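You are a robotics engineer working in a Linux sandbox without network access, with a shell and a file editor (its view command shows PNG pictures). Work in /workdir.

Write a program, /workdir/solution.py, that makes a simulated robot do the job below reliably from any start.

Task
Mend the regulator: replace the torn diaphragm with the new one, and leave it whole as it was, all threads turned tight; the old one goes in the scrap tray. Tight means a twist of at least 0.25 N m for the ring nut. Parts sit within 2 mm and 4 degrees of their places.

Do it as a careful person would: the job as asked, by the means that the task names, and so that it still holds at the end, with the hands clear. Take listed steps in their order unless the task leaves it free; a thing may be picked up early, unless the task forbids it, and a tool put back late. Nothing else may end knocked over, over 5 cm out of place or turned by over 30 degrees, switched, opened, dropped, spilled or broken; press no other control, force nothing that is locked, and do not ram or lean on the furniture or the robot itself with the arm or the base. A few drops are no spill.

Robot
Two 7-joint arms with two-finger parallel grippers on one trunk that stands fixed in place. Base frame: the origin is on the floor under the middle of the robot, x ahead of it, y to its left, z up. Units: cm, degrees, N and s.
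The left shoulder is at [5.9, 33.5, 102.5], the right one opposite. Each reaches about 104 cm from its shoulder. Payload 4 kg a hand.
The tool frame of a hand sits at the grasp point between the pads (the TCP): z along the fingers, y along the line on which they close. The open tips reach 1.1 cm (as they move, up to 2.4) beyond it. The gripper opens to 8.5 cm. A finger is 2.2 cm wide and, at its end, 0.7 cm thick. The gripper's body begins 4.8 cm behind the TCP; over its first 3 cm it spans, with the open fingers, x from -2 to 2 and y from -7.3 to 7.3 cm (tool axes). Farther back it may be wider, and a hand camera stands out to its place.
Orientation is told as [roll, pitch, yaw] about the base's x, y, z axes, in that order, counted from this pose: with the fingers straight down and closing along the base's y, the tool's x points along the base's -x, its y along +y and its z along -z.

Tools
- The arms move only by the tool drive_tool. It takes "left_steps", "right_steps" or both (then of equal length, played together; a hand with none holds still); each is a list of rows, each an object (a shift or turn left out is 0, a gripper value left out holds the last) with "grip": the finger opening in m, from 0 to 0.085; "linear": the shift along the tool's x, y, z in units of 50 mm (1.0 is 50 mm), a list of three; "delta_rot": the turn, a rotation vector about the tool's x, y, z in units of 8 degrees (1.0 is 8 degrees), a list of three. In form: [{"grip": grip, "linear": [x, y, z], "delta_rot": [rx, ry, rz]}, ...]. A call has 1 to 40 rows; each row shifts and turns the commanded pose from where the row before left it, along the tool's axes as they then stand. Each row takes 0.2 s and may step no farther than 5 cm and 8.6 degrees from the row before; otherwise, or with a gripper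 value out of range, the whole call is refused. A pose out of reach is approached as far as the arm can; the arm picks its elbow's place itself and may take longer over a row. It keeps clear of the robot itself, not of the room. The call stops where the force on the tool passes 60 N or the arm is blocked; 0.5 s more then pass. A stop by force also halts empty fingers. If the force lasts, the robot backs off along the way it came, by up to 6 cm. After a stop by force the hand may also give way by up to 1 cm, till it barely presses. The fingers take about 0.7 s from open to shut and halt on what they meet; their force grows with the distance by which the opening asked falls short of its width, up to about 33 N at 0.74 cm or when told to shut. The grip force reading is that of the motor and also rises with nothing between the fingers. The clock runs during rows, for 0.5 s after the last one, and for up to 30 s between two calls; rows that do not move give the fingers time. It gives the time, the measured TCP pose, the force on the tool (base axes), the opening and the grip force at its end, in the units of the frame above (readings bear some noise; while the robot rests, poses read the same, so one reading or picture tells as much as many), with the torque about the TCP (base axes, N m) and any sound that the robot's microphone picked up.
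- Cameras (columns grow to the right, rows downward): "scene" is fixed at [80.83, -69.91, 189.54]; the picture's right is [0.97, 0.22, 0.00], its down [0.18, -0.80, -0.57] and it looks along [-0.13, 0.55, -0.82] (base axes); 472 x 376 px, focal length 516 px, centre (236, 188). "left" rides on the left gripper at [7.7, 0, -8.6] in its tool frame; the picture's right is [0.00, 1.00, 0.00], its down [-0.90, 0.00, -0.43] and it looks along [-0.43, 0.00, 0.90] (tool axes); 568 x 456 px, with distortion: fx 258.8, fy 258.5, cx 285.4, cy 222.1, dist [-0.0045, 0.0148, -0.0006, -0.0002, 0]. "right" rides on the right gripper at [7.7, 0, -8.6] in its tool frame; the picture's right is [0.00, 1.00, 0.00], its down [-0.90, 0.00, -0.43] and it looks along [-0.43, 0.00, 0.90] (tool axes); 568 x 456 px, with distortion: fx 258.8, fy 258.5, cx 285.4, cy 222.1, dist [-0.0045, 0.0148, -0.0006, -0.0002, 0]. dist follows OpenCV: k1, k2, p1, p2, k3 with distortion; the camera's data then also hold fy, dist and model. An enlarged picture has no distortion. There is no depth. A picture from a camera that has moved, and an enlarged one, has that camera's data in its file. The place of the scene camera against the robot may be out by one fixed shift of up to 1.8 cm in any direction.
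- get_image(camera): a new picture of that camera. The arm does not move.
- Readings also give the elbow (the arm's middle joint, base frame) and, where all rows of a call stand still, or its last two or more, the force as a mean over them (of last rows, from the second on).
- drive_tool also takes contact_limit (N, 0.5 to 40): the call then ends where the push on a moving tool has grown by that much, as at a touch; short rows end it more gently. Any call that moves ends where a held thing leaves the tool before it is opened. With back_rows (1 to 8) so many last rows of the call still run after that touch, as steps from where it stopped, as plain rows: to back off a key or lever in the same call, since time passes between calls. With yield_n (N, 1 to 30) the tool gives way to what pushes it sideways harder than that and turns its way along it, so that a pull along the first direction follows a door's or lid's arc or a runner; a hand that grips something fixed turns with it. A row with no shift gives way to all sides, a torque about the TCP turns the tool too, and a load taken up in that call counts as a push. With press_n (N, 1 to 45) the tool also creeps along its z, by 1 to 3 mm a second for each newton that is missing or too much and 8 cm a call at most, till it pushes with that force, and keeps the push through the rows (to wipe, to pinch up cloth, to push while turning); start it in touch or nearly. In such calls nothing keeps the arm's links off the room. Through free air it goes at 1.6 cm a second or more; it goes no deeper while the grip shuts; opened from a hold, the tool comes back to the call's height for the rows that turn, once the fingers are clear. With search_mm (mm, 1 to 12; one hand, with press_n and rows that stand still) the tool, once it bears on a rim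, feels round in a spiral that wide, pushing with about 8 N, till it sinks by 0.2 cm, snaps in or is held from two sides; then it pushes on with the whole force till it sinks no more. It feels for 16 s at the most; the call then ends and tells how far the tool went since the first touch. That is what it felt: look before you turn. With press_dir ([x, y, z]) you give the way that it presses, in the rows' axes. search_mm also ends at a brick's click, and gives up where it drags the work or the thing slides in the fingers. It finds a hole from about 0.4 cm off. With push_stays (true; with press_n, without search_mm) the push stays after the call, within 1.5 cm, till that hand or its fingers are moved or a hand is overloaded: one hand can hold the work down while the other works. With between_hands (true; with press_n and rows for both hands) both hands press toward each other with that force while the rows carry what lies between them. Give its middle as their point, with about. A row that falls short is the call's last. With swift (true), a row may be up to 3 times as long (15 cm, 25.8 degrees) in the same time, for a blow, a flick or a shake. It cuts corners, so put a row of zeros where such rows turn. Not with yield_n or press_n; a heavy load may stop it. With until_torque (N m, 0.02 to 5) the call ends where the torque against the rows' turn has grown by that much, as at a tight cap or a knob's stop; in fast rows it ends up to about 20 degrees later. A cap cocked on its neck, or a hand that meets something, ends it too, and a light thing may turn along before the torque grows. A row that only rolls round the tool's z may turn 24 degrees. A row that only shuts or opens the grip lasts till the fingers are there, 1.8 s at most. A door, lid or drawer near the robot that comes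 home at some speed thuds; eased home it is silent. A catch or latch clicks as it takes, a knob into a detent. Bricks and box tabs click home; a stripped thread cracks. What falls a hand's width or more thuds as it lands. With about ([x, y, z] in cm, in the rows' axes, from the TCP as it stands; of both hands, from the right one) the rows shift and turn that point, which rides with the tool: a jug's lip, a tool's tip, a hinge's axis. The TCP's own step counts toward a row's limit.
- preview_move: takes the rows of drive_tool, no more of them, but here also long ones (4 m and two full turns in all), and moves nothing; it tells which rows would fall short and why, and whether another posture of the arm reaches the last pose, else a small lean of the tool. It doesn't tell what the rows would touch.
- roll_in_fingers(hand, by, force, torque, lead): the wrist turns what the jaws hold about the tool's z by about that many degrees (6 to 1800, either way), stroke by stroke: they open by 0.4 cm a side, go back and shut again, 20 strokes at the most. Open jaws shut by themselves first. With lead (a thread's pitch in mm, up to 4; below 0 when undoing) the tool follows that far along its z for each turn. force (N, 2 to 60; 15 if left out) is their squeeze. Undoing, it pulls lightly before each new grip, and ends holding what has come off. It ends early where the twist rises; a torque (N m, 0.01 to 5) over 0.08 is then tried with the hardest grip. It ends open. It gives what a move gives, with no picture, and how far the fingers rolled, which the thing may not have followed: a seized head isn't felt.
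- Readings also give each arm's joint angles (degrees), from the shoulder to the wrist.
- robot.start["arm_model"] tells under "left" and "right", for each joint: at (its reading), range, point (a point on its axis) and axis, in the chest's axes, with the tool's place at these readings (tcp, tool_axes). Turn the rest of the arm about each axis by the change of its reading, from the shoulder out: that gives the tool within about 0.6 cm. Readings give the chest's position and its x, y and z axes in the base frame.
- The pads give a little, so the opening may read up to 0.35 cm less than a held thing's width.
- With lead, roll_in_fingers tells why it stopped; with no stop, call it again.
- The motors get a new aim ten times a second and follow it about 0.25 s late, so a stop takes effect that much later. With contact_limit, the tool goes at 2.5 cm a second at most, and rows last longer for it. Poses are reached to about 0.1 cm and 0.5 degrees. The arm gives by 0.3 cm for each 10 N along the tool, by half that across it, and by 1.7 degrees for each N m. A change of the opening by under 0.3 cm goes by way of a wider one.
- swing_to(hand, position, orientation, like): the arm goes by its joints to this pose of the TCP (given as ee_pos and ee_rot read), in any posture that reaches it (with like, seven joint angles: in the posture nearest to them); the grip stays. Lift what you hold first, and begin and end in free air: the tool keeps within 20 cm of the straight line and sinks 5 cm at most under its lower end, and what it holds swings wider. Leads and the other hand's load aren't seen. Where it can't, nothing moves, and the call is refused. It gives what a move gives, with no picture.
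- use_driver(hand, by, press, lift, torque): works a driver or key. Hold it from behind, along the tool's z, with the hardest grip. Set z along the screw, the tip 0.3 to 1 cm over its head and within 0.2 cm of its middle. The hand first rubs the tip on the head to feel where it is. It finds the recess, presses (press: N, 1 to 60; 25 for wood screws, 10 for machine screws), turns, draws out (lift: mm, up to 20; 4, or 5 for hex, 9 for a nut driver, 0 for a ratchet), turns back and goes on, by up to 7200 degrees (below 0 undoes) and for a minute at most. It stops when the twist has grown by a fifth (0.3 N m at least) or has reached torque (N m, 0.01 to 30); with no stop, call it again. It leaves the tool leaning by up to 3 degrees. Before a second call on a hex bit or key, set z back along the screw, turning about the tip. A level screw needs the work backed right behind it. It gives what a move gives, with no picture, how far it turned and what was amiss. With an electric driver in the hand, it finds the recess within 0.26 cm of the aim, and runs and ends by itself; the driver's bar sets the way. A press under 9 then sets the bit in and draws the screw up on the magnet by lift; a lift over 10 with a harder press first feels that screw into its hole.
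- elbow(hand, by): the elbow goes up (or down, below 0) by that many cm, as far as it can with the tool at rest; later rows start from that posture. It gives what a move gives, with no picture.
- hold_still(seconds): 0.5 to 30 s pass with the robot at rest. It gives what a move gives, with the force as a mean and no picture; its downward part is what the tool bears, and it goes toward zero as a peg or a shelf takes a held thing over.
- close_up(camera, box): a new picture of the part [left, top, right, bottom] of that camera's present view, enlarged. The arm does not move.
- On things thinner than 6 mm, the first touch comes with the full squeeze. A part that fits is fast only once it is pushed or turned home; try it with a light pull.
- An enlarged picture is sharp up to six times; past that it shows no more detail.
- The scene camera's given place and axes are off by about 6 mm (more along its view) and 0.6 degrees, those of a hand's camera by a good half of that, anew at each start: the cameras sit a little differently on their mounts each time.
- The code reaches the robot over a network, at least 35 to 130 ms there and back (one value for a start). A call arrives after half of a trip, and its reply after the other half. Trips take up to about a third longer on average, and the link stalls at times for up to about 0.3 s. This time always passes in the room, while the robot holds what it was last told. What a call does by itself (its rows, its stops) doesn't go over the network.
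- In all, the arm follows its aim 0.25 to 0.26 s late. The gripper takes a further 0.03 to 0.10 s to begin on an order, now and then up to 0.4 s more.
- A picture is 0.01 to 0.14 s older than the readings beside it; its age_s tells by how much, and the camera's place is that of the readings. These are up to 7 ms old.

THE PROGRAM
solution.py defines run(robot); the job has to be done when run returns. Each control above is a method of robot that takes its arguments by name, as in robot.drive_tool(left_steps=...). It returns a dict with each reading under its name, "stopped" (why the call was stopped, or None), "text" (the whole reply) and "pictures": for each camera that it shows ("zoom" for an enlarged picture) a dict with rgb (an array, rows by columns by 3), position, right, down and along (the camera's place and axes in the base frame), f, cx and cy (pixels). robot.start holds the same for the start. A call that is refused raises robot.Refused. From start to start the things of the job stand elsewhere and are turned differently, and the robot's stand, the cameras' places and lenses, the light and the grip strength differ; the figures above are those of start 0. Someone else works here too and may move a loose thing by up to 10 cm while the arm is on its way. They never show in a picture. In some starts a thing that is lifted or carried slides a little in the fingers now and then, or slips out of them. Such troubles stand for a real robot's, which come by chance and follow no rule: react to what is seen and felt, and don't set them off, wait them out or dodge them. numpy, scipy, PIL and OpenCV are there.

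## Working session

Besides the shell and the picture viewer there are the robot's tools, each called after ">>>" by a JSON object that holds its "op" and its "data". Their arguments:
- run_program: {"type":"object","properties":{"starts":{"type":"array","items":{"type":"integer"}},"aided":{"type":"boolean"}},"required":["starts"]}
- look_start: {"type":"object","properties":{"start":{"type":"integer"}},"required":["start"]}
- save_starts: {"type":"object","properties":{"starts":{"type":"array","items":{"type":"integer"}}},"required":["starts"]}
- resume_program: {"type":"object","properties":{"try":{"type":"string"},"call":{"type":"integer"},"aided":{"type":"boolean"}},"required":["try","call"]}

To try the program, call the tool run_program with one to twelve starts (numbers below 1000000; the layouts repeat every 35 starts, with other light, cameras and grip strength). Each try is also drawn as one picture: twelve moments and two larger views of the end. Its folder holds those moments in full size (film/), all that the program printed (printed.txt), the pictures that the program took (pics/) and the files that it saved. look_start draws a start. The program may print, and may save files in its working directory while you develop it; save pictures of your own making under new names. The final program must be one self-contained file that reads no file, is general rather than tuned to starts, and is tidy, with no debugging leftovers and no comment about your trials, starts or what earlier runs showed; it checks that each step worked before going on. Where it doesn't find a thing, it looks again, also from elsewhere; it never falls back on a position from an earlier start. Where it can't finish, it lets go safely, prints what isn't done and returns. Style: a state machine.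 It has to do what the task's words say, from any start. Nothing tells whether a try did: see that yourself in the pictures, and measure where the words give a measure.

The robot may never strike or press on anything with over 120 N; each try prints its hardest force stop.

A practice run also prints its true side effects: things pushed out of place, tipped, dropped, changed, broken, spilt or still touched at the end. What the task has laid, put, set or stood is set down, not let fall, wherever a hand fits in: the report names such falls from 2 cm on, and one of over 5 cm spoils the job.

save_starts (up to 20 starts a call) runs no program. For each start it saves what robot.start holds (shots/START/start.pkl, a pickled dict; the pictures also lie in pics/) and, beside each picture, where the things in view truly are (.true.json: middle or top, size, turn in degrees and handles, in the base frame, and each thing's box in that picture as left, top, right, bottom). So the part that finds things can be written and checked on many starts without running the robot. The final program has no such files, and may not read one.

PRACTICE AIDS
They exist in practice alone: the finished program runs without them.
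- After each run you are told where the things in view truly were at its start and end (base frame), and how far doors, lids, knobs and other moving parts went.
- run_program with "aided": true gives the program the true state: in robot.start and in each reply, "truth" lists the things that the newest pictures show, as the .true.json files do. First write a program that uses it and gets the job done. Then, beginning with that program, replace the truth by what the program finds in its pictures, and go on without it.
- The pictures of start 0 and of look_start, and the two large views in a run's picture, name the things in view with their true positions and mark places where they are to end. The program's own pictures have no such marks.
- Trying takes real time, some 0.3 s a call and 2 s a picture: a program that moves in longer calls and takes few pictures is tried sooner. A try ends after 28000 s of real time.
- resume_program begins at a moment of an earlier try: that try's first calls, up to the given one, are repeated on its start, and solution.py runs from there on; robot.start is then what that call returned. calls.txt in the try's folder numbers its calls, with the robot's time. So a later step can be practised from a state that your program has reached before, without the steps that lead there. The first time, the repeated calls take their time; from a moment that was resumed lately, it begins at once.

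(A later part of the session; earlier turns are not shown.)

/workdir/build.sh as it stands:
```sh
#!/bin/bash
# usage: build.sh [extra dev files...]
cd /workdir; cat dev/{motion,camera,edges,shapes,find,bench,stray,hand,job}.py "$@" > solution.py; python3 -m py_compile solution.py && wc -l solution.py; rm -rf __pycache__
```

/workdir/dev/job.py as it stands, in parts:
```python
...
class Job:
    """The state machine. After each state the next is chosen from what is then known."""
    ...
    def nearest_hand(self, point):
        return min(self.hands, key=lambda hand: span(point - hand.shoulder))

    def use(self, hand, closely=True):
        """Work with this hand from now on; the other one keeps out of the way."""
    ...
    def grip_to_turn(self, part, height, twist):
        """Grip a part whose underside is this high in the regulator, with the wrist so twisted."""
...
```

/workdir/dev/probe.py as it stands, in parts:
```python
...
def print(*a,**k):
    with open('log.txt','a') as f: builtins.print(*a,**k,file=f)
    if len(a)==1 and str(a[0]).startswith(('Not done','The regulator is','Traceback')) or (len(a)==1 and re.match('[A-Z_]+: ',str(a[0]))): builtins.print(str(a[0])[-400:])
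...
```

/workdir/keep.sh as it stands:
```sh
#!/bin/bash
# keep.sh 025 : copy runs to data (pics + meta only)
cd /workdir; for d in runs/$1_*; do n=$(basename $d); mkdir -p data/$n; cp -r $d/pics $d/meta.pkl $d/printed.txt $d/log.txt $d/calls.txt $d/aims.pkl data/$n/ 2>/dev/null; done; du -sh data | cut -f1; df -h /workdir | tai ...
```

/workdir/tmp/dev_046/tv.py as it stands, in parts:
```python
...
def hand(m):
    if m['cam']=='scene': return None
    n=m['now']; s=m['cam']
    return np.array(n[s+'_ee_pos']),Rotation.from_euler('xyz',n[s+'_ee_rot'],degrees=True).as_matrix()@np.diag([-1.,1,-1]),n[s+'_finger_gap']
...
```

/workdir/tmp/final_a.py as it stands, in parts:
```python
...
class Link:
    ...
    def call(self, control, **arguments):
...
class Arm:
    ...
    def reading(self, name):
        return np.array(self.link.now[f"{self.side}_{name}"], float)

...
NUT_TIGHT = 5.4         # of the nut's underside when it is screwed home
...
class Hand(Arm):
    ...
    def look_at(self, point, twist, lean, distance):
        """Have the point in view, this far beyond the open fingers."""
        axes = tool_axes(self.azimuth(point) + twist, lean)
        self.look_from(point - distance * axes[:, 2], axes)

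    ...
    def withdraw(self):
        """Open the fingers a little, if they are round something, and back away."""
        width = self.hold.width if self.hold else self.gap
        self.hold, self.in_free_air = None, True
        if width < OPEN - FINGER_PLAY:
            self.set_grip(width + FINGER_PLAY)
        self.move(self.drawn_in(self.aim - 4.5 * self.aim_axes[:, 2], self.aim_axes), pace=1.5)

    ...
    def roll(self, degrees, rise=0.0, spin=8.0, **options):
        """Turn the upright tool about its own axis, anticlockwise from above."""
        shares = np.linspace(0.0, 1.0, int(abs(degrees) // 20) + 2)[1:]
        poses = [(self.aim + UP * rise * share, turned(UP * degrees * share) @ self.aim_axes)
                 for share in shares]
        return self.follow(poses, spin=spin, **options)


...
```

```bash
cd /workdir; ./keep.sh 049 >/dev/null; ls runs/049_start20 runs/049_start20/film; tail -32 runs/049_start20/calls.txt | cut -c1-260; ls runs/049_start20/pics | grep png | tr '\n' ' '; cat runs/049_start20/printed.txt
```

```text
runs/049_start20:
calls.txt
film
film.png
pics
printed.txt
solution.py

runs/049_start20/film:
00_0s.png
01_21s.png
02_47s.png
03_70s.png
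04_100s.png
05_140s.png
06_172s.png
07_218s.png
08_273s.png
09_343s.png
10_426s.png
11_516s.png
258 440.5 s drive_tool
259 441.4 s drive_tool
260 443.1 s drive_tool
261 450.7 s drive_tool
262 451.8 s drive_tool
263 457.2 s drive_tool
264 458.0 s drive_tool
265 459.7 s drive_tool
266 467.4 s drive_tool
267 468.4 s drive_tool
268 473.8 s drive_tool
269 474.6 s drive_tool
270 476.4 s drive_tool
271 483.5 s drive_tool
272 485.3 s drive_tool
273 486.4 s drive_tool
274 491.5 s drive_tool
275 492.4 s drive_tool
276 493.9 s drive_tool
277 494.8 s drive_tool
278 497.2 s drive_tool
279 499.0 s drive_tool
280 500.4 s drive_tool
281 501.4 s drive_tool
282 502.5 s drive_tool
283 502.6 s close_up
284 506.8 s drive_tool
285 507.6 s drive_tool
286 507.7 s get_image
287 508.0 s close_up
288 511.4 s drive_tool
289 515.4 s drive_tool
000_left.png 000_right.png 000_scene.png 001_scene.png 006_left.png 009_left.png 013_zoom.png 014_left.png 018_zoom.png 021_zoom.png 022_left.png 026_zoom.png 029_zoom.png 033_zoom.png 034_left.png 038_zoom.png 045_right.png 049_right.png 052_zoom.png 053_right.png 057_zoom.png 061_zoom.png 062_right.png 066_zoom.png 069_zoom.png 073_zoom.png 074_right.png 077_zoom.png 081_zoom.png 085_zoom.png 088_zoom.png 095_zoom.png 148_zoom.png 164_zoom.png 180_zoom.png 193_right.png 201_zoom.png 204_zoom.png 209_zoom.png 212_zoom.png 215_zoom.png 222_zoom.png 227_zoom.png 244_zoom.png 247_zoom.png 251_zoom.png 254_zoom.png 262_zoom.png 265_zoom.png 268_zoom.png 271_zoom.png 275_zoom.png 280_zoom.png 287_zoom.png 324_zoom.png 327_left.png 328_zoom.png The regulator is mended.
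```

```bash
cd /workdir && cat > tmp/t40.py <<'E'
import sys,glob,cv2,numpy as np,json
rows=[]
for d in sys.argv[1:]:
    fs=sorted(glob.glob(f'/workdir/runs/{d}/pics/*_zoom.png'))
    ims=[cv2.imread(f) for f in fs]
    def orange(im):
        h,s,v=cv2.split(cv2.cvtColor(im,cv2.COLOR_BGR2HSV)); return ((h>=5)&(h<=13)&(s>110)&(v>60)).mean()
    # last picture with much orange = spring seated on the new diaphragm
    k=max(i for i,im in enumerate(ims[:-4]) if orange(im)>0.01)
    pick=[k-2,k-1,k,k+1,k+4,len(ims)-2,len(ims)-1]
    t=[]
    for i in pick:
        im=cv2.resize(ims[i],(212,170),interpolation=cv2.INTER_AREA); cv2.putText(im,d[4:]+' '+fs[i].split('/')[-1][:3],(2,12),0,.42,(0,0,255),1); t.append(im)
    rows.append(np.hstack(t))
cv2.imwrite('/workdir/tmp/a.png',np.vstack(rows))
E
python3 tmp/t40.py 049_start2{0,1,2,3,4} && cp tmp/a.png tmp/b.png && python3 tmp/t40.py 049_start2{5,6,7,8,9}
```

```text
(no output)
```

View /workdir/tmp/b.png

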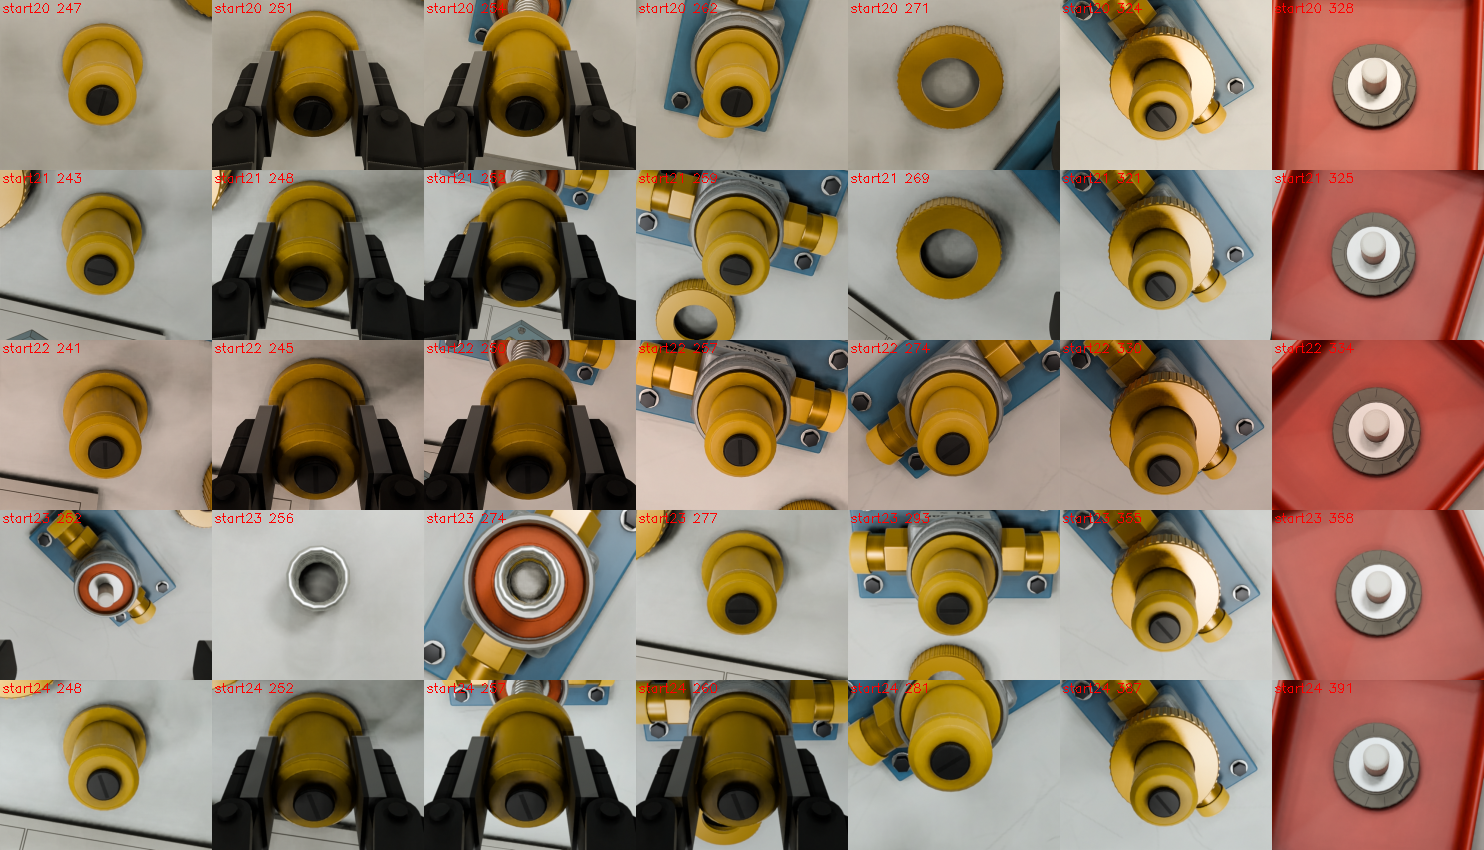

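View /workdir/tmp/a.png

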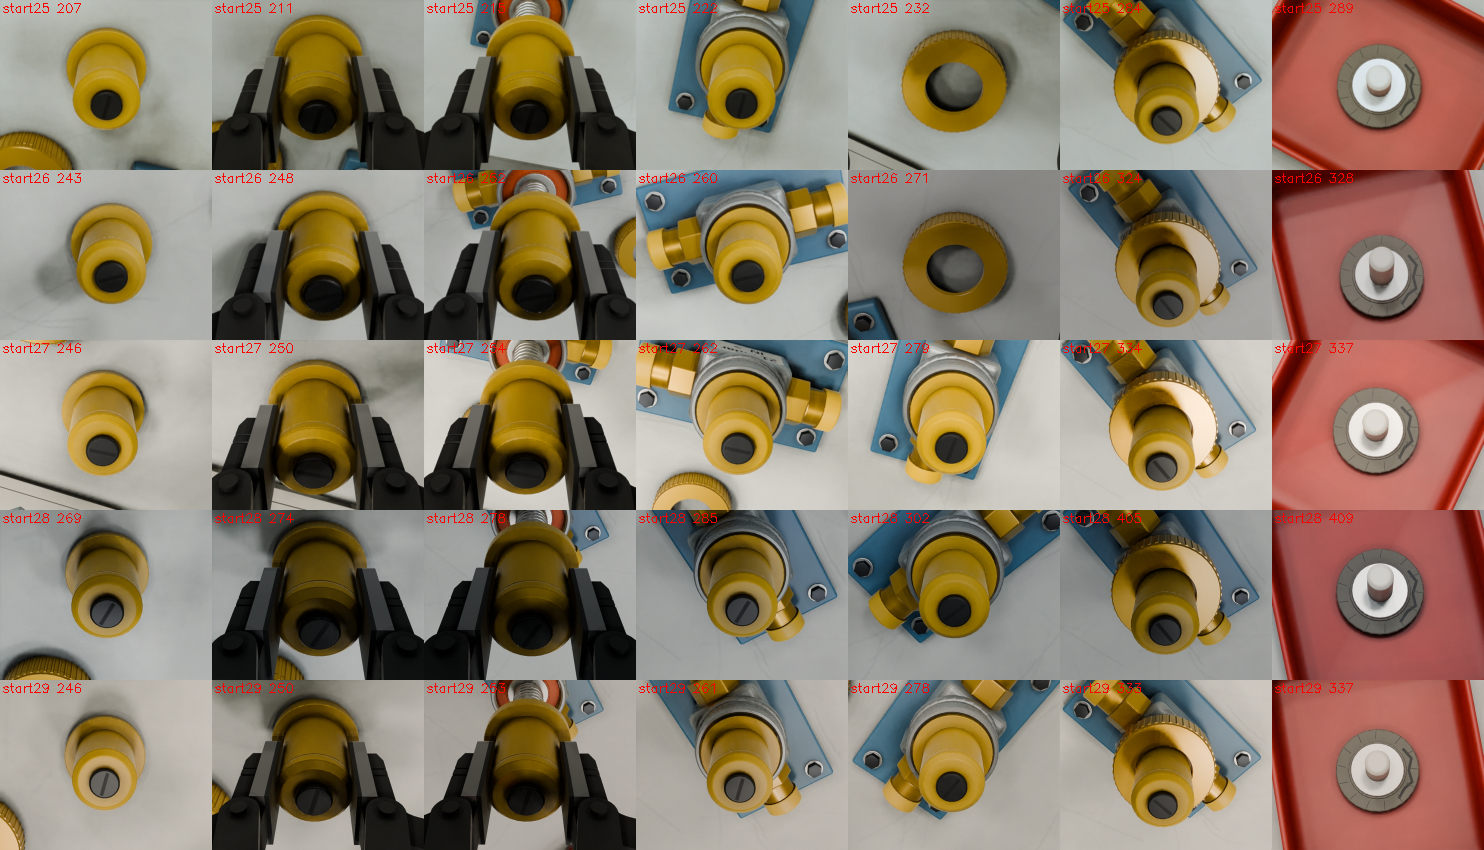

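>>> {"op": "run_program", "data": {"starts": [30,31,32,33,34]}}

```text
start 30: the program ran to its end; ended at 531 s after 309 calls; force stops 0; side effects: none; picture: runs/050_start30/film.png
truly, at the start (base frame, cm): diaphragm middle [64.6, -13.6, 75.1], turned 67.0 degrees; bonnet middle [64.3, 4.9, 82.3], turned -45.0 degrees; ring nut middle [64.3, 4.9, 80.2], turned -45.0 degrees; scrap tray top [75.8, -5.8, 74.4], turned 149.0 degrees; scrap tray middle [75.8, -5.8, 75.2], turned 149.0 degrees
truly, at the end (base frame, cm): bonnet middle [64.3, 5.0, 82.3], turned 134.0 degrees; ring nut middle [64.3, 4.9, 80.2], turned -38.0 degrees; torn diaphragm middle [75.7, -5.9, 75.5], turned -45.0 degrees; scrap tray top [75.9, -5.8, 74.4], turned 149.0 degrees
The regulator is mended.

start 31: the program ran to its end; ended at 517 s after 302 calls; force stops 0; side effects: none; picture: runs/050_start31/film.png
truly, at the start (base frame, cm): diaphragm middle [65.1, -13.7, 75.1], turned -46.0 degrees; bonnet middle [60.8, 1.4, 82.3], turned -45.0 degrees; ring nut middle [60.8, 1.4, 80.2], turned -45.0 degrees; scrap tray top [76.9, -32.4, 74.4], turned -49.0 degrees
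truly, at the end (base frame, cm): bonnet middle [60.8, 1.5, 82.3], turned -44.0 degrees; ring nut middle [60.8, 1.4, 80.2], turned -94.0 degrees; torn diaphragm middle [76.9, -32.5, 75.5], turned -45.0 degrees; scrap tray top [77.0, -32.5, 74.4], turned -49.0 degrees
truly, parts that move: brown kit box inner wall turns from 90 (shut) to 0 (open) degrees: 0 at the start, 0 to 0 on the way, 0 at the end; brown kit box wall top turns from 90 (shut) to 0 (open) degrees: -0 at the start, -0 to -0 on the way, -0 at the end; brown kit box right front ear turns from 90 (shut) to 0 (open) degrees: -0 at the start, -0 to -0 on the way, -0 at the end; brown kit box front wall turns from 90 (shut) to 0 (open) degrees: -0 at the start, -0 to -0 on the way, -0 at the end; brown kit box right side turns from 90 (shut) to 0 (open) degrees: 0 at the start, 0 to 0 on the way, 0 at the end
The regulator is mended.

start 32: the program ran to its end; ended at 494 s after 291 calls; force stops 0; side effects: none; picture: runs/050_start32/film.png
truly, at the start (base frame, cm): diaphragm middle [76.4, -18.2, 75.1], turned 120.0 degrees; bonnet middle [64.3, 5.0, 82.3], turned -45.0 degrees; ring nut middle [64.3, 5.0, 80.2], turned -45.0 degrees; scrap tray top [77.8, -4.2, 74.4], turned -28.0 degrees; regulator leaflet middle [83.8, 16.7, 87.3], turned -44.0 degrees; scrap tray middle [77.8, -4.2, 75.2], turned -28.0 degrees
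truly, at the end (base frame, cm): bonnet middle [64.4, 5.0, 82.3], turned -43.0 degrees; ring nut middle [64.3, 5.0, 80.2], turned 111.0 degrees; torn diaphragm middle [77.8, -4.2, 75.5], turned -45.0 degrees; scrap tray top [77.8, -4.2, 74.4], turned -28.0 degrees
truly, parts that move: brown kit box inner wall turns from 90 (shut) to 0 (open) degrees: 0 at the start, 0 to 0 on the way, 0 at the end; brown kit box right front ear turns from 90 (shut) to 0 (open) degrees: -0 at the start, -0 to -0 on the way, -0 at the end; brown kit box wall top turns from 90 (shut) to 0 (open) degrees: -0 at the start, -0 to -0 on the way, -0 at the end; brown kit box front wall turns from 90 (shut) to 0 (open) degrees: -0 at the start, -0 to -0 on the way, -0 at the end
The regulator is mended.

start 33: the program ran to its end; ended at 490 s after 286 calls; force stops 0; side effects: none; picture: runs/050_start33/film.png
truly, at the start (base frame, cm): diaphragm middle [70.2, -20.9, 75.1], turned -25.0 degrees; bonnet middle [64.3, 5.0, 82.3], turned -45.0 degrees; ring nut middle [64.3, 5.0, 80.2], turned -45.0 degrees; scrap tray top [84.7, -8.9, 74.4], turned 86.0 degrees
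truly, at the end (base frame, cm): torn diaphragm middle [84.7, -8.9, 75.5], turned -45.0 degrees; scrap tray top [84.8, -8.9, 74.4], turned 86.0 degrees
truly, parts that move: brown kit box inner wall turns from 90 (shut) to 0 (open) degrees: 0 at the start, 0 to 0 on the way, 0 at the end; brown kit box right front ear turns from 90 (shut) to 0 (open) degrees: -0 at the start, -0 to -0 on the way, -0 at the end; brown kit box wall top turns from 90 (shut) to 0 (open) degrees: -0 at the start, -0 to -0 on the way, -0 at the end; brown kit box left front ear turns from 90 (shut) to 0 (open) degrees: -0 at the start, -0 to -0 on the way, -0 at the end; brown kit box front wall turns from 90 (shut) to 0 (open) degrees: -0 at the start, -0 to -0 on the way, -0 at the end
The regulator is mended.

start 34: the program ran to its end; ended at 516 s after 295 calls; force stops 0; side effects: none; picture: runs/050_start34/film.png
truly, at the start (base frame, cm): diaphragm middle [65.9, -5.7, 75.1], turned 127.0 degrees; bonnet middle [67.9, 8.5, 82.3], turned -45.0 degrees; ring nut middle [67.9, 8.5, 80.2], turned -45.0 degrees; scrap tray top [88.9, -24.2, 74.4], turned -53.0 degrees
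truly, at the end (base frame, cm): bonnet middle [67.9, 8.5, 82.3], turned -45.0 degrees; ring nut middle [67.9, 8.5, 80.2], turned -21.0 degrees; torn diaphragm middle [88.9, -24.3, 75.5], turned -60.0 degrees; scrap tray top [89.0, -24.2, 74.4], turned -53.0 degrees
truly, parts that move: brown kit box inner wall turns from 90 (shut) to 0 (open) degrees: 0 at the start, 0 to 0 on the way, 0 at the end; brown kit box wall top turns from 90 (shut) to 0 (open) degrees: -0 at the start, -0 to -0 on the way, -0 at the end; brown kit box front wall turns from 90 (shut) to 0 (open) degrees: -0 at the start, -0 to -0 on the way, -0 at the end; brown kit box left front ear turns from 90 (shut) to 0 (open) degrees: -0 at the start, -0 to -0 on the way, -0 at the end; brown kit box left side turns from 90 (shut) to 0 (open) degrees: 0 at the start, 0 to 0 on the way, 0 at the end
The regulator is mended.
```

```bash
cd /workdir && cat > tmp/t41.py <<'E'
import sys,glob,cv2,numpy as np
d,a,b=sys.argv[1],int(sys.argv[2]),int(sys.argv[3]); t=[]
for f in sorted(glob.glob(f'/workdir/runs/{d}/pics/*.png')):
    n=int(f.split('/')[-1].split('_')[0])
    if a<=n<=b:
        im=cv2.resize(cv2.imread(f),(250,200),interpolation=cv2.INTER_AREA); cv2.putText(im,f.split('/')[-1][:-4],(2,12),0,.45,(0,0,255),1); t.append(im)
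while len(t)%6: t.append(np.zeros_like(t[0]))
cv2.imwrite('/workdir/tmp/'+(sys.argv[4] if len(sys.argv)>4 else 'a')+'.png',np.vstack([np.hstack(t[i:i+6]) for i in range(0,len(t),6)]))
E
python3 tmp/t41.py 049_start28 150 420 a; python3 tmp/t41.py 049_start24 270 400 b
```

```text
(no output)
```

View /workdir/tmp/a.png

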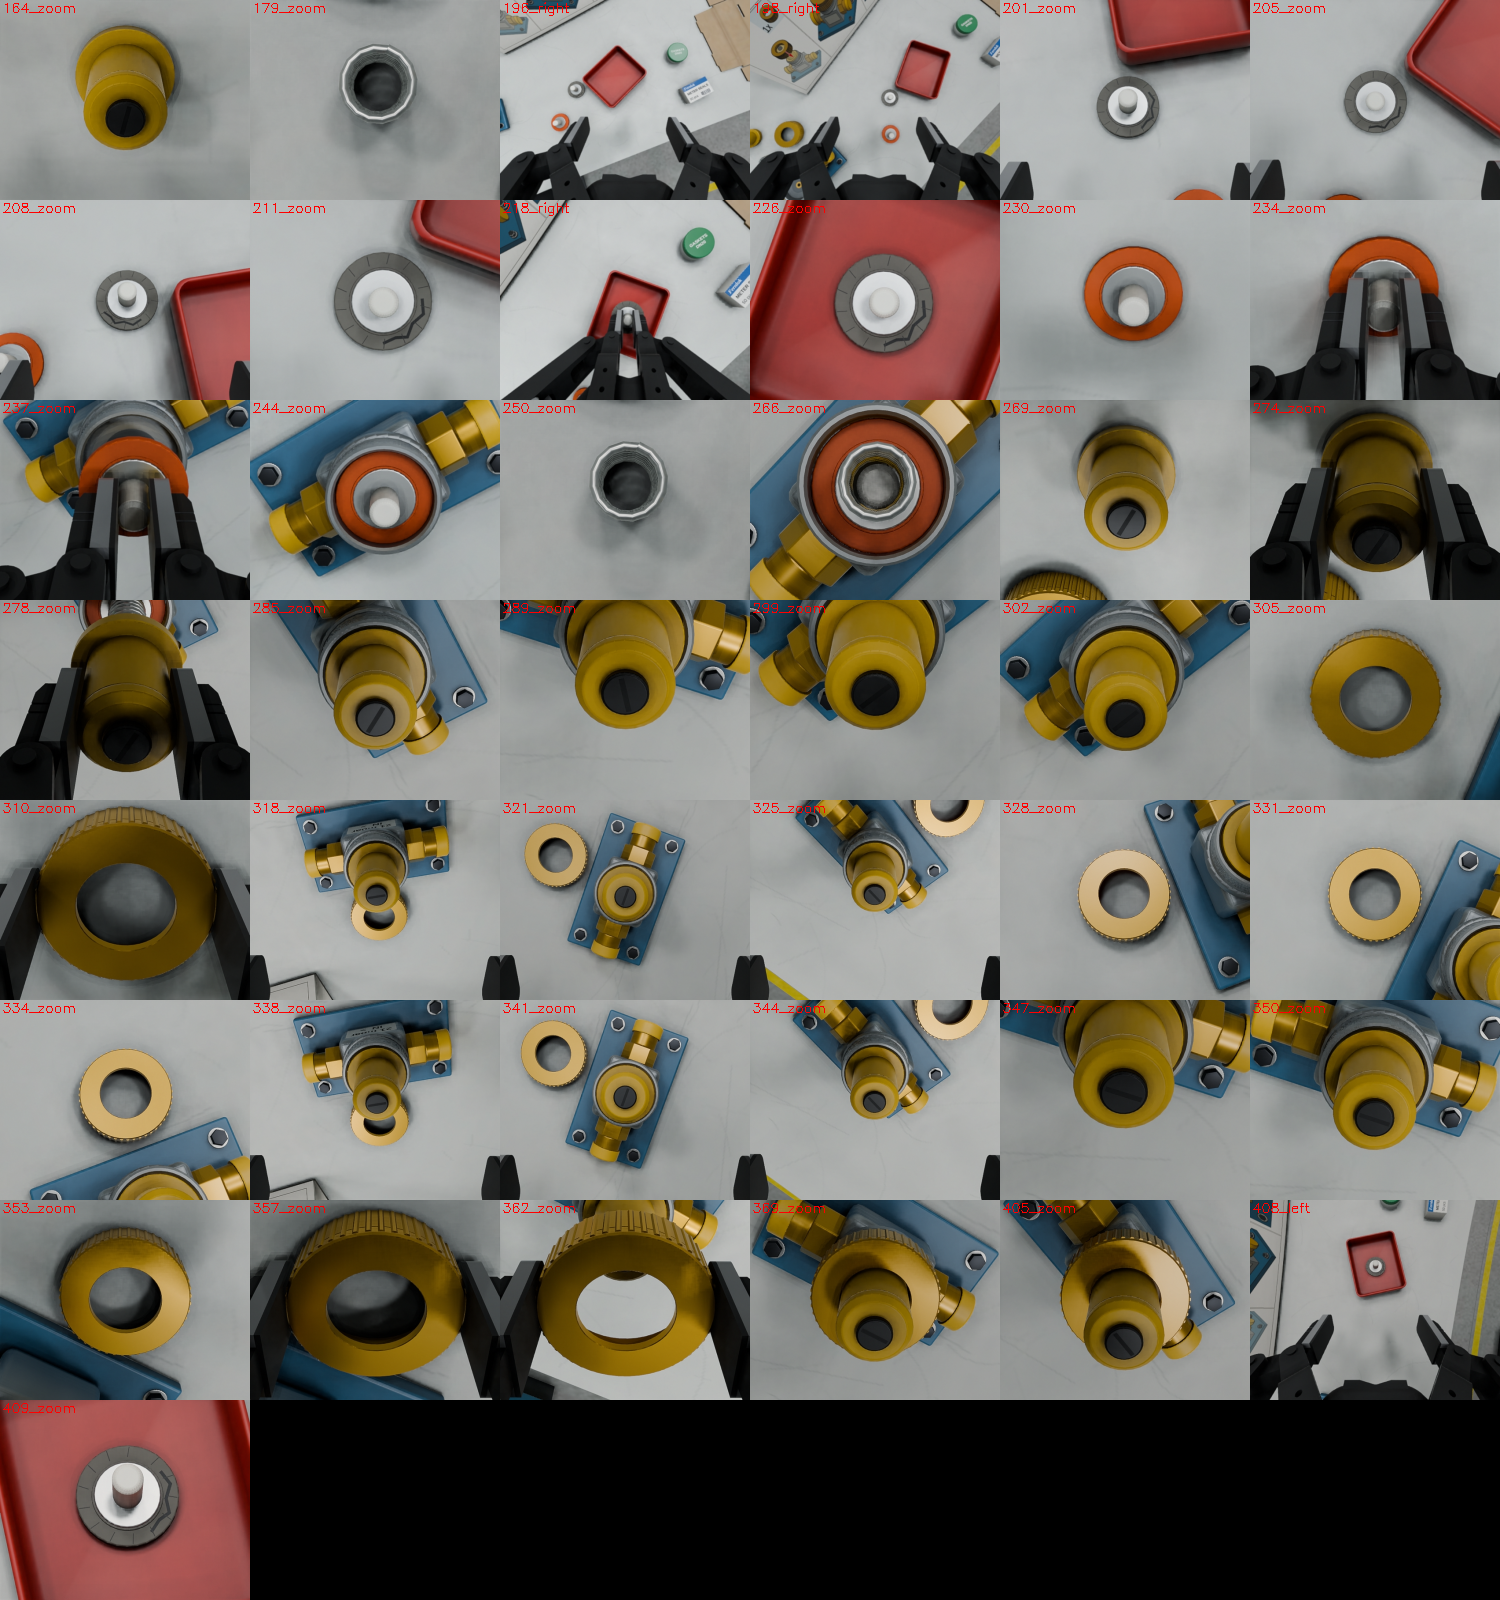

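View /workdir/tmp/b.png

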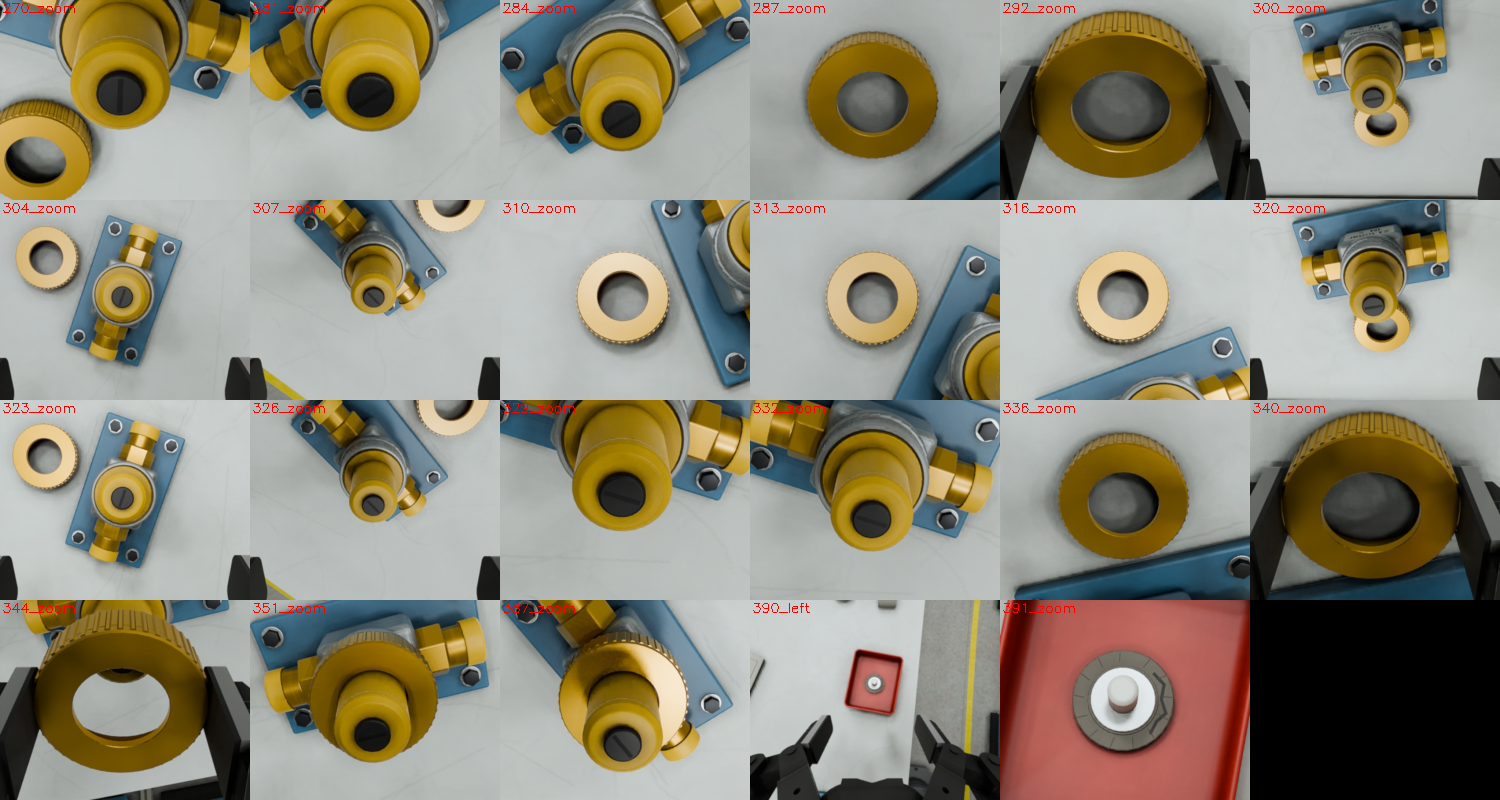

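```bash
cd /workdir; ./keep.sh 050 >/dev/null; python3 tmp/t40.py 050_start3{0,1,2,3,4}; for d in runs/04[678]_*; do echo -n "$d "; grep "roll -280" $d/log.txt | tail -1; done | sort -k1 | awk '{print $NF, $0}' | sort -n | head -8; ls tmp/*.py | tr '\n' ' '
```

```text
21.6 runs/048_start150     roll -280 -> -6 [ 0.07 -0.22  0.09] 21.6
21.9 runs/046_start106     roll -280 -> -3 [-0.51  0.27 -0.4 ] 21.9
22.1 runs/046_start109     roll -280 -> -2 [ 0.11 -0.13 -0.2 ] 22.1
22.6 runs/047_start117     roll -280 -> -1 [ 0.    0.1  -0.21] 22.6
23.0 runs/047_start116     roll -280 -> -10 [ 0.02  0.14 -0.26] 23.0
24.4 runs/048_start148     roll -280 -> -2 [-0.15  0.39 -0.32] 24.4
26.4 runs/048_start142     roll -280 -> -10 [ 0.16 -0.08 -0.09] 26.4
26.4 runs/048_start151     roll -280 -> -0 [-0.14  0.3  -0.21] 26.4
tmp/e.py tmp/ed.py tmp/fallback1.py tmp/final_a.py tmp/mkplan.py tmp/plan.py tmp/t1.py tmp/t10.py tmp/t11.py tmp/t12.py tmp/t13.py tmp/t14.py tmp/t15.py tmp/t16.py tmp/t2.py tmp/t20.py tmp/t21.py tmp/t22.py tmp/t23.py tmp/t24.py tmp/t25.py tmp/t26.py tmp/t27.py tmp/t28.py tmp/t29.py tmp/t3.py tmp/t30.py tmp/t31.py tmp/t32.py tmp/t33.py tmp/t34.py tmp/t35.py tmp/t36.py tmp/t37.py tmp/t4.py tmp/t40.py tmp/t41.py tmp/t5.py tmp/t6.py tmp/t7.py tmp/t8.py tmp/t9.py tmp/v1_with_probe.py 2:Geometry (table z=74): seat floor 79.5, neck rim top 80.4, nut tight 79.4-81.0 (dia 5.7), nut at thread start 80.0-81.6; pitch 2mm, 3 turns + ~13 deg
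9:Torque readings chatter +-0.4 when a tight nut is gripped. Layouts 20-34 kept unseen for final tests.
```

View /workdir/tmp/a.png

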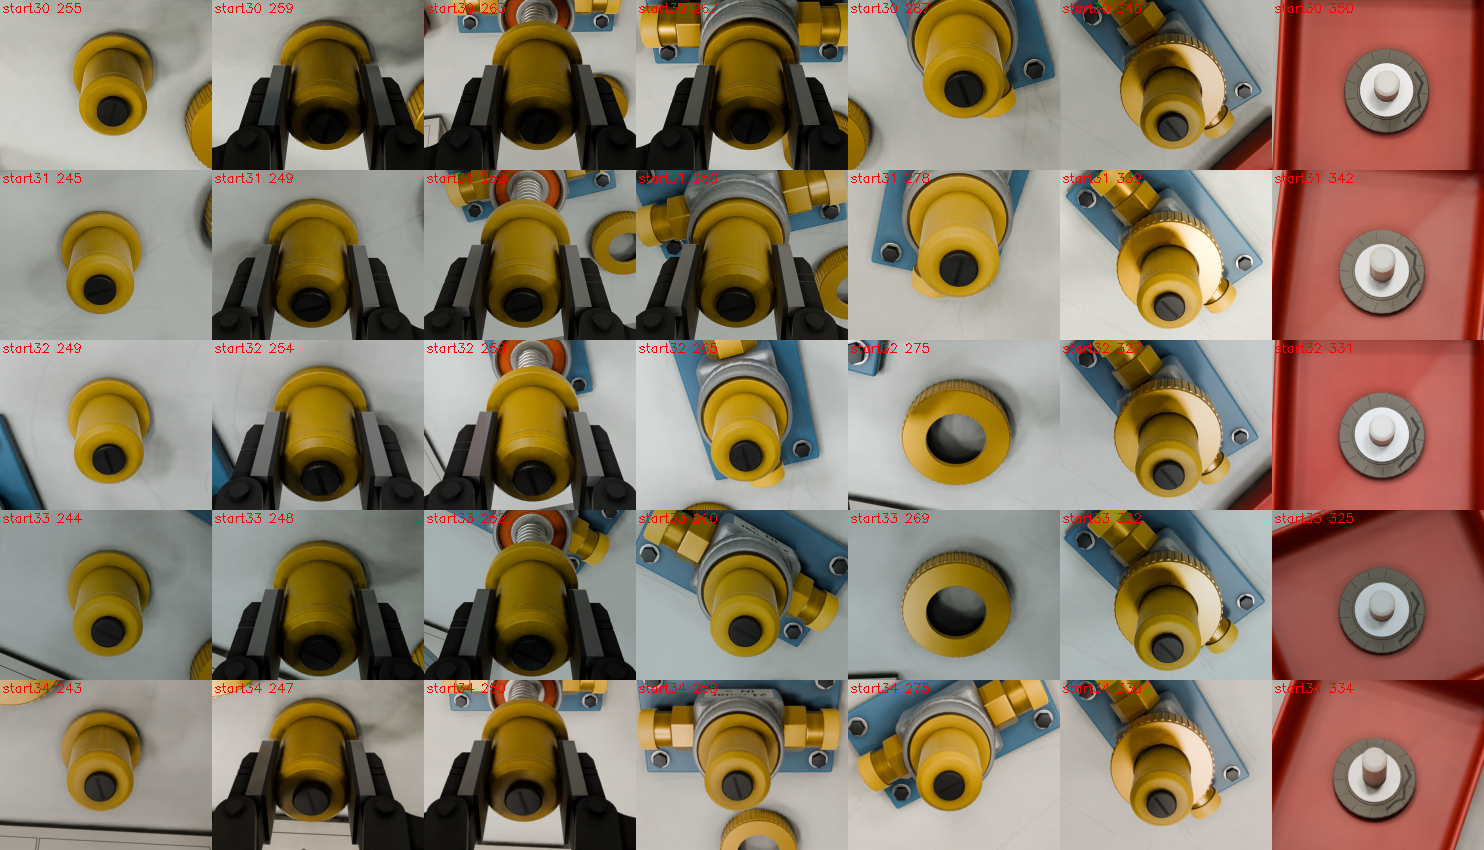

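View /workdir/runs/050_start33/film.png

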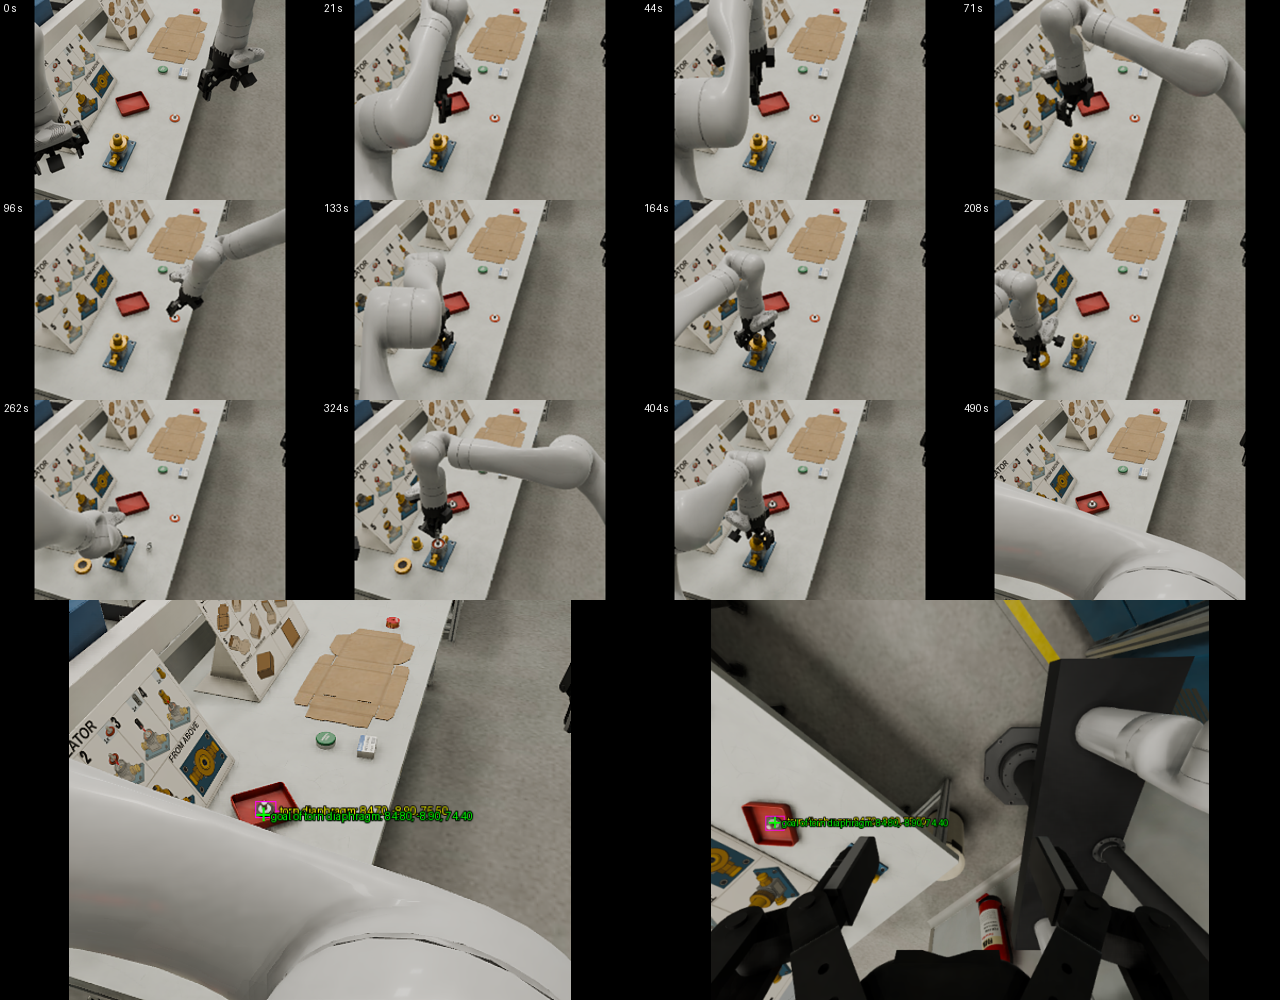

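```bash
cd /workdir && grep -l "roll_in_fingers" runs/*/solution.py dev/*.py tmp/*.py 2>/dev/null | head; grep -h -i "N m" runs/*/printed.txt data/*/log.txt data/*/printed.txt 2>/dev/null | cut -c1-220 | sort | uniq -c | sort -rn | head -20
```

```text
runs/003_start0/solution.py
runs/004_start0/solution.py
runs/013_start0/solution.py
runs/017_start0/solution.py
dev/e1.py
      1 roll t 217.7 p [57.36, -2.1, 82.28] r [-0.2, -0.5, 175.6] F [0.0, -0.7, 0.3] T [-0.04, -0.01, -0.01] gap 7.13 0.0 stop it turns too hard, or the strokes slip, at about 0.84 N m j [34.5, 54.4, 0.8, 61.5, -0.8, 64.6, -29.3
      1   File "solution.py", line 158, in move
      1       ['fingers rolled: -173.0', 'strokes: 6', 'stopped: it turns too hard, or the strokes slip, at about 0.84 N m']
```

```bash
cd /workdir && cat > dev/twist.py <<'E'


# ---- development only: measure the nut's tightness after the job
def run(robot):
    job=Job(robot); job.run()
    b=job.bench; hand=job.use(job.nearest_hand(b.foot))
    def yaw():
        hand.look_at(b.nut.middle,0.0,0.0,6.0); r=job.link.call("get_image",camera=hand.side)
        return [t['yaw'] for t in r['truth'] if t['name']=='ring nut']
    print('nut yaw',yaw())
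    for way,name in ((-1,'tighter'),(1,'looser')):
        job.grip_to_turn(b.nut,NUT_TIGHT,0.0); w=hand.wrist
        hand.roll(way*12.0,spin=0.5,until_torque=0.25)
        print(name,'grip %.0f N'%hand.reading('gripper_force'),'wrist turned %.1f'%(hand.wrist-w),'|',job.link.now['stopped'])
        hand.withdraw(); print('nut yaw',yaw())
E
./build.sh dev/twist.py
```

```text
2259 solution.py
```

>>> {"op": "run_program", "data": {"starts": [150,106,25,33], "aided": true}}

```text
start 150: the program ran to its end; ended at 568 s after 339 calls; force stops 0; side effects: none; picture: runs/051_start150/film.png
truly, at the start (base frame, cm): diaphragm middle [56.7, -1.3, 75.1], turned 156.0 degrees; bonnet middle [64.3, 5.0, 82.3], turned -45.0 degrees; ring nut middle [64.3, 5.0, 80.2], turned -45.0 degrees; scrap tray top [75.5, -20.5, 74.4], turned -82.0 degrees; scrap tray middle [75.5, -20.5, 75.2], turned -82.0 degrees
truly, at the end (base frame, cm): bonnet middle [64.4, 4.9, 82.3], turned -46.0 degrees; ring nut middle [64.3, 5.0, 80.2], turned -22.0 degrees; torn diaphragm middle [75.4, -20.6, 75.5], turned -45.0 degrees; scrap tray top [75.5, -20.5, 74.4], turned -82.0 degrees; scrap tray middle [75.5, -20.5, 75.2], turned -82.0 degrees; regulator leaflet middle [98.5, 13.8, 87.3], turned -48.0 degrees
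truly, parts that move: brown kit box inner wall turns from 90 (shut) to 0 (open) degrees: 0 at the start, 0 to 0 on the way, 0 at the end; brown kit box wall top turns from 90 (shut) to 0 (open) degrees: -0 at the start, -0 to -0 on the way, -0 at the end; brown kit box right front ear turns from 90 (shut) to 0 (open) degrees: -0 at the start, -0 to -0 on the way, -0 at the end; brown kit box front wall turns from 90 (shut) to 0 (open) degrees: -0 at the start, -0 to -0 on the way, -0 at the end
The regulator is mended.
nut yaw [-22.0]
tighter grip 21 N wrist turned -4.3 | stopped in row 11 (left hand): the torque grew by the amount asked; the commanded pose is now the measured one
nut yaw [-22.0]
looser grip 22 N wrist turned 0.3 | stopped in row 4 (left hand): the torque grew by the amount asked; the commanded pose is now the measured one
nut yaw [-22.0]

start 106: the program ran to its end; ended at 459 s after 278 calls; force stops 0; side effects: none; picture: runs/051_start106/film.png
truly, at the start (base frame, cm): diaphragm middle [61.1, 32.2, 75.1], turned -88.0 degrees; bonnet middle [47.0, 44.0, 82.3], turned 0.0 degrees; ring nut middle [47.0, 44.0, 80.2], turned 0.0 degrees; scrap tray top [70.6, 49.5, 74.4], turned 21.0 degrees; regulator leaflet middle [62.0, 72.3, 87.3], turned 14.0 degrees; scrap tray middle [70.6, 49.5, 75.2], turned 21.0 degrees
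truly, at the end (base frame, cm): bonnet middle [47.0, 44.0, 82.3], turned 1.0 degrees; ring nut middle [47.0, 44.0, 80.2], turned 173.0 degrees; torn diaphragm middle [70.6, 49.3, 75.5], turned 0.0 degrees; scrap tray top [70.6, 49.5, 74.4], turned 21.0 degrees; scrap tray middle [70.6, 49.5, 75.2], turned 21.0 degrees; regulator leaflet middle [62.0, 72.3, 87.3], turned 14.0 degrees
The regulator is mended.
nut yaw [173.0]
tighter grip 23 N wrist turned -0.1 | stopped in row 4 (left hand): the torque grew by the amount asked; the commanded pose is now the measured one
nut yaw [173.0]
looser grip 23 N wrist turned 0.3 | stopped in row 3 (left hand): the torque grew by the amount asked; the commanded pose is now the measured one
nut yaw [173.0]

start 25: the program ran to its end; ended at 470 s after 274 calls; force stops 0; side effects: none; picture: runs/051_start25/film.png
truly, at the start (base frame, cm): diaphragm middle [43.9, 28.2, 75.1], turned -1.0 degrees; bonnet middle [52.0, 44.0, 82.3], turned 0.0 degrees; ring nut middle [52.0, 44.0, 80.2], turned 0.0 degrees; scrap tray top [78.5, 45.1, 74.4], turned -109.0 degrees
truly, at the end (base frame, cm): bonnet middle [52.0, 44.0, 82.3], turned 2.0 degrees; ring nut middle [52.0, 44.0, 80.2], turned 172.0 degrees; torn diaphragm middle [78.5, 45.0, 75.5], turned 0.0 degrees; scrap tray top [78.5, 45.1, 74.4], turned -109.0 degrees; scrap tray middle [78.5, 45.1, 75.2], turned -109.0 degrees; regulator leaflet middle [71.0, 69.9, 87.3], turned -2.0 degrees
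truly, parts that move: brown kit box inner wall turns from 90 (shut) to 0 (open) degrees: 0 at the start, 0 to 0 on the way, 0 at the end
The regulator is mended.
nut yaw [172.0]
tighter grip 38 N wrist turned 0.0 | stopped in row 3 (left hand): the torque grew by the amount asked; the commanded pose is now the measured one
nut yaw [172.0]
looser grip 38 N wrist turned 0.3 | stopped in row 3 (left hand): the torque grew by the amount asked; the commanded pose is now the measured one
nut yaw [172.0]

start 33: the program ran to its end; ended at 526 s after 309 calls; force stops 0; side effects: none; picture: runs/051_start33/film.png
truly, at the start (base frame, cm): diaphragm middle [70.2, -20.9, 75.1], turned -25.0 degrees; bonnet middle [64.3, 5.0, 82.3], turned -45.0 degrees; ring nut middle [64.3, 5.0, 80.2], turned -45.0 degrees; scrap tray top [84.7, -8.9, 74.4], turned 86.0 degrees
truly, at the end (base frame, cm): bonnet middle [64.3, 5.0, 82.3], turned -45.0 degrees; ring nut middle [64.3, 5.0, 80.2], turned 99.0 degrees; torn diaphragm middle [84.8, -8.9, 75.5], turned -45.0 degrees; scrap tray top [84.8, -8.9, 74.4], turned 85.0 degrees; scrap tray middle [84.8, -8.9, 75.2], turned 85.0 degrees; regulator leaflet middle [93.6, 11.8, 87.3], turned -43.0 degrees
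truly, parts that move: brown kit box inner wall turns from 90 (shut) to 0 (open) degrees: 0 at the start, 0 to 0 on the way, 0 at the end; brown kit box right front ear turns from 90 (shut) to 0 (open) degrees: -0 at the start, -0 to -0 on the way, -0 at the end; brown kit box wall top turns from 90 (shut) to 0 (open) degrees: -0 at the start, -0 to -0 on the way, -0 at the end; brown kit box left front ear turns from 90 (shut) to 0 (open) degrees: -0 at the start, -0 to -0 on the way, -0 at the end; brown kit box front wall turns from 90 (shut) to 0 (open) degrees: -0 at the start, -0 to -0 on the way, -0 at the end
The regulator is mended.
nut yaw [99.0]
tighter grip 24 N wrist turned -0.3 | stopped in row 4 (left hand): the torque grew by the amount asked; the commanded pose is now the measured one
nut yaw [99.0]
looser grip 24 N wrist turned 0.4 | stopped in row 3 (left hand): the torque grew by the amount asked; the commanded pose is now the measured one
nut yaw [99.0]
```

```bash
cd /workdir && ./build.sh && cmp solution.py tmp/final_a.py && echo restored
```

```text
2244 solution.py
restored
```

```bash
cd /workdir; cmp solution.py tmp/final_a.py
```

```text
(no output)
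```

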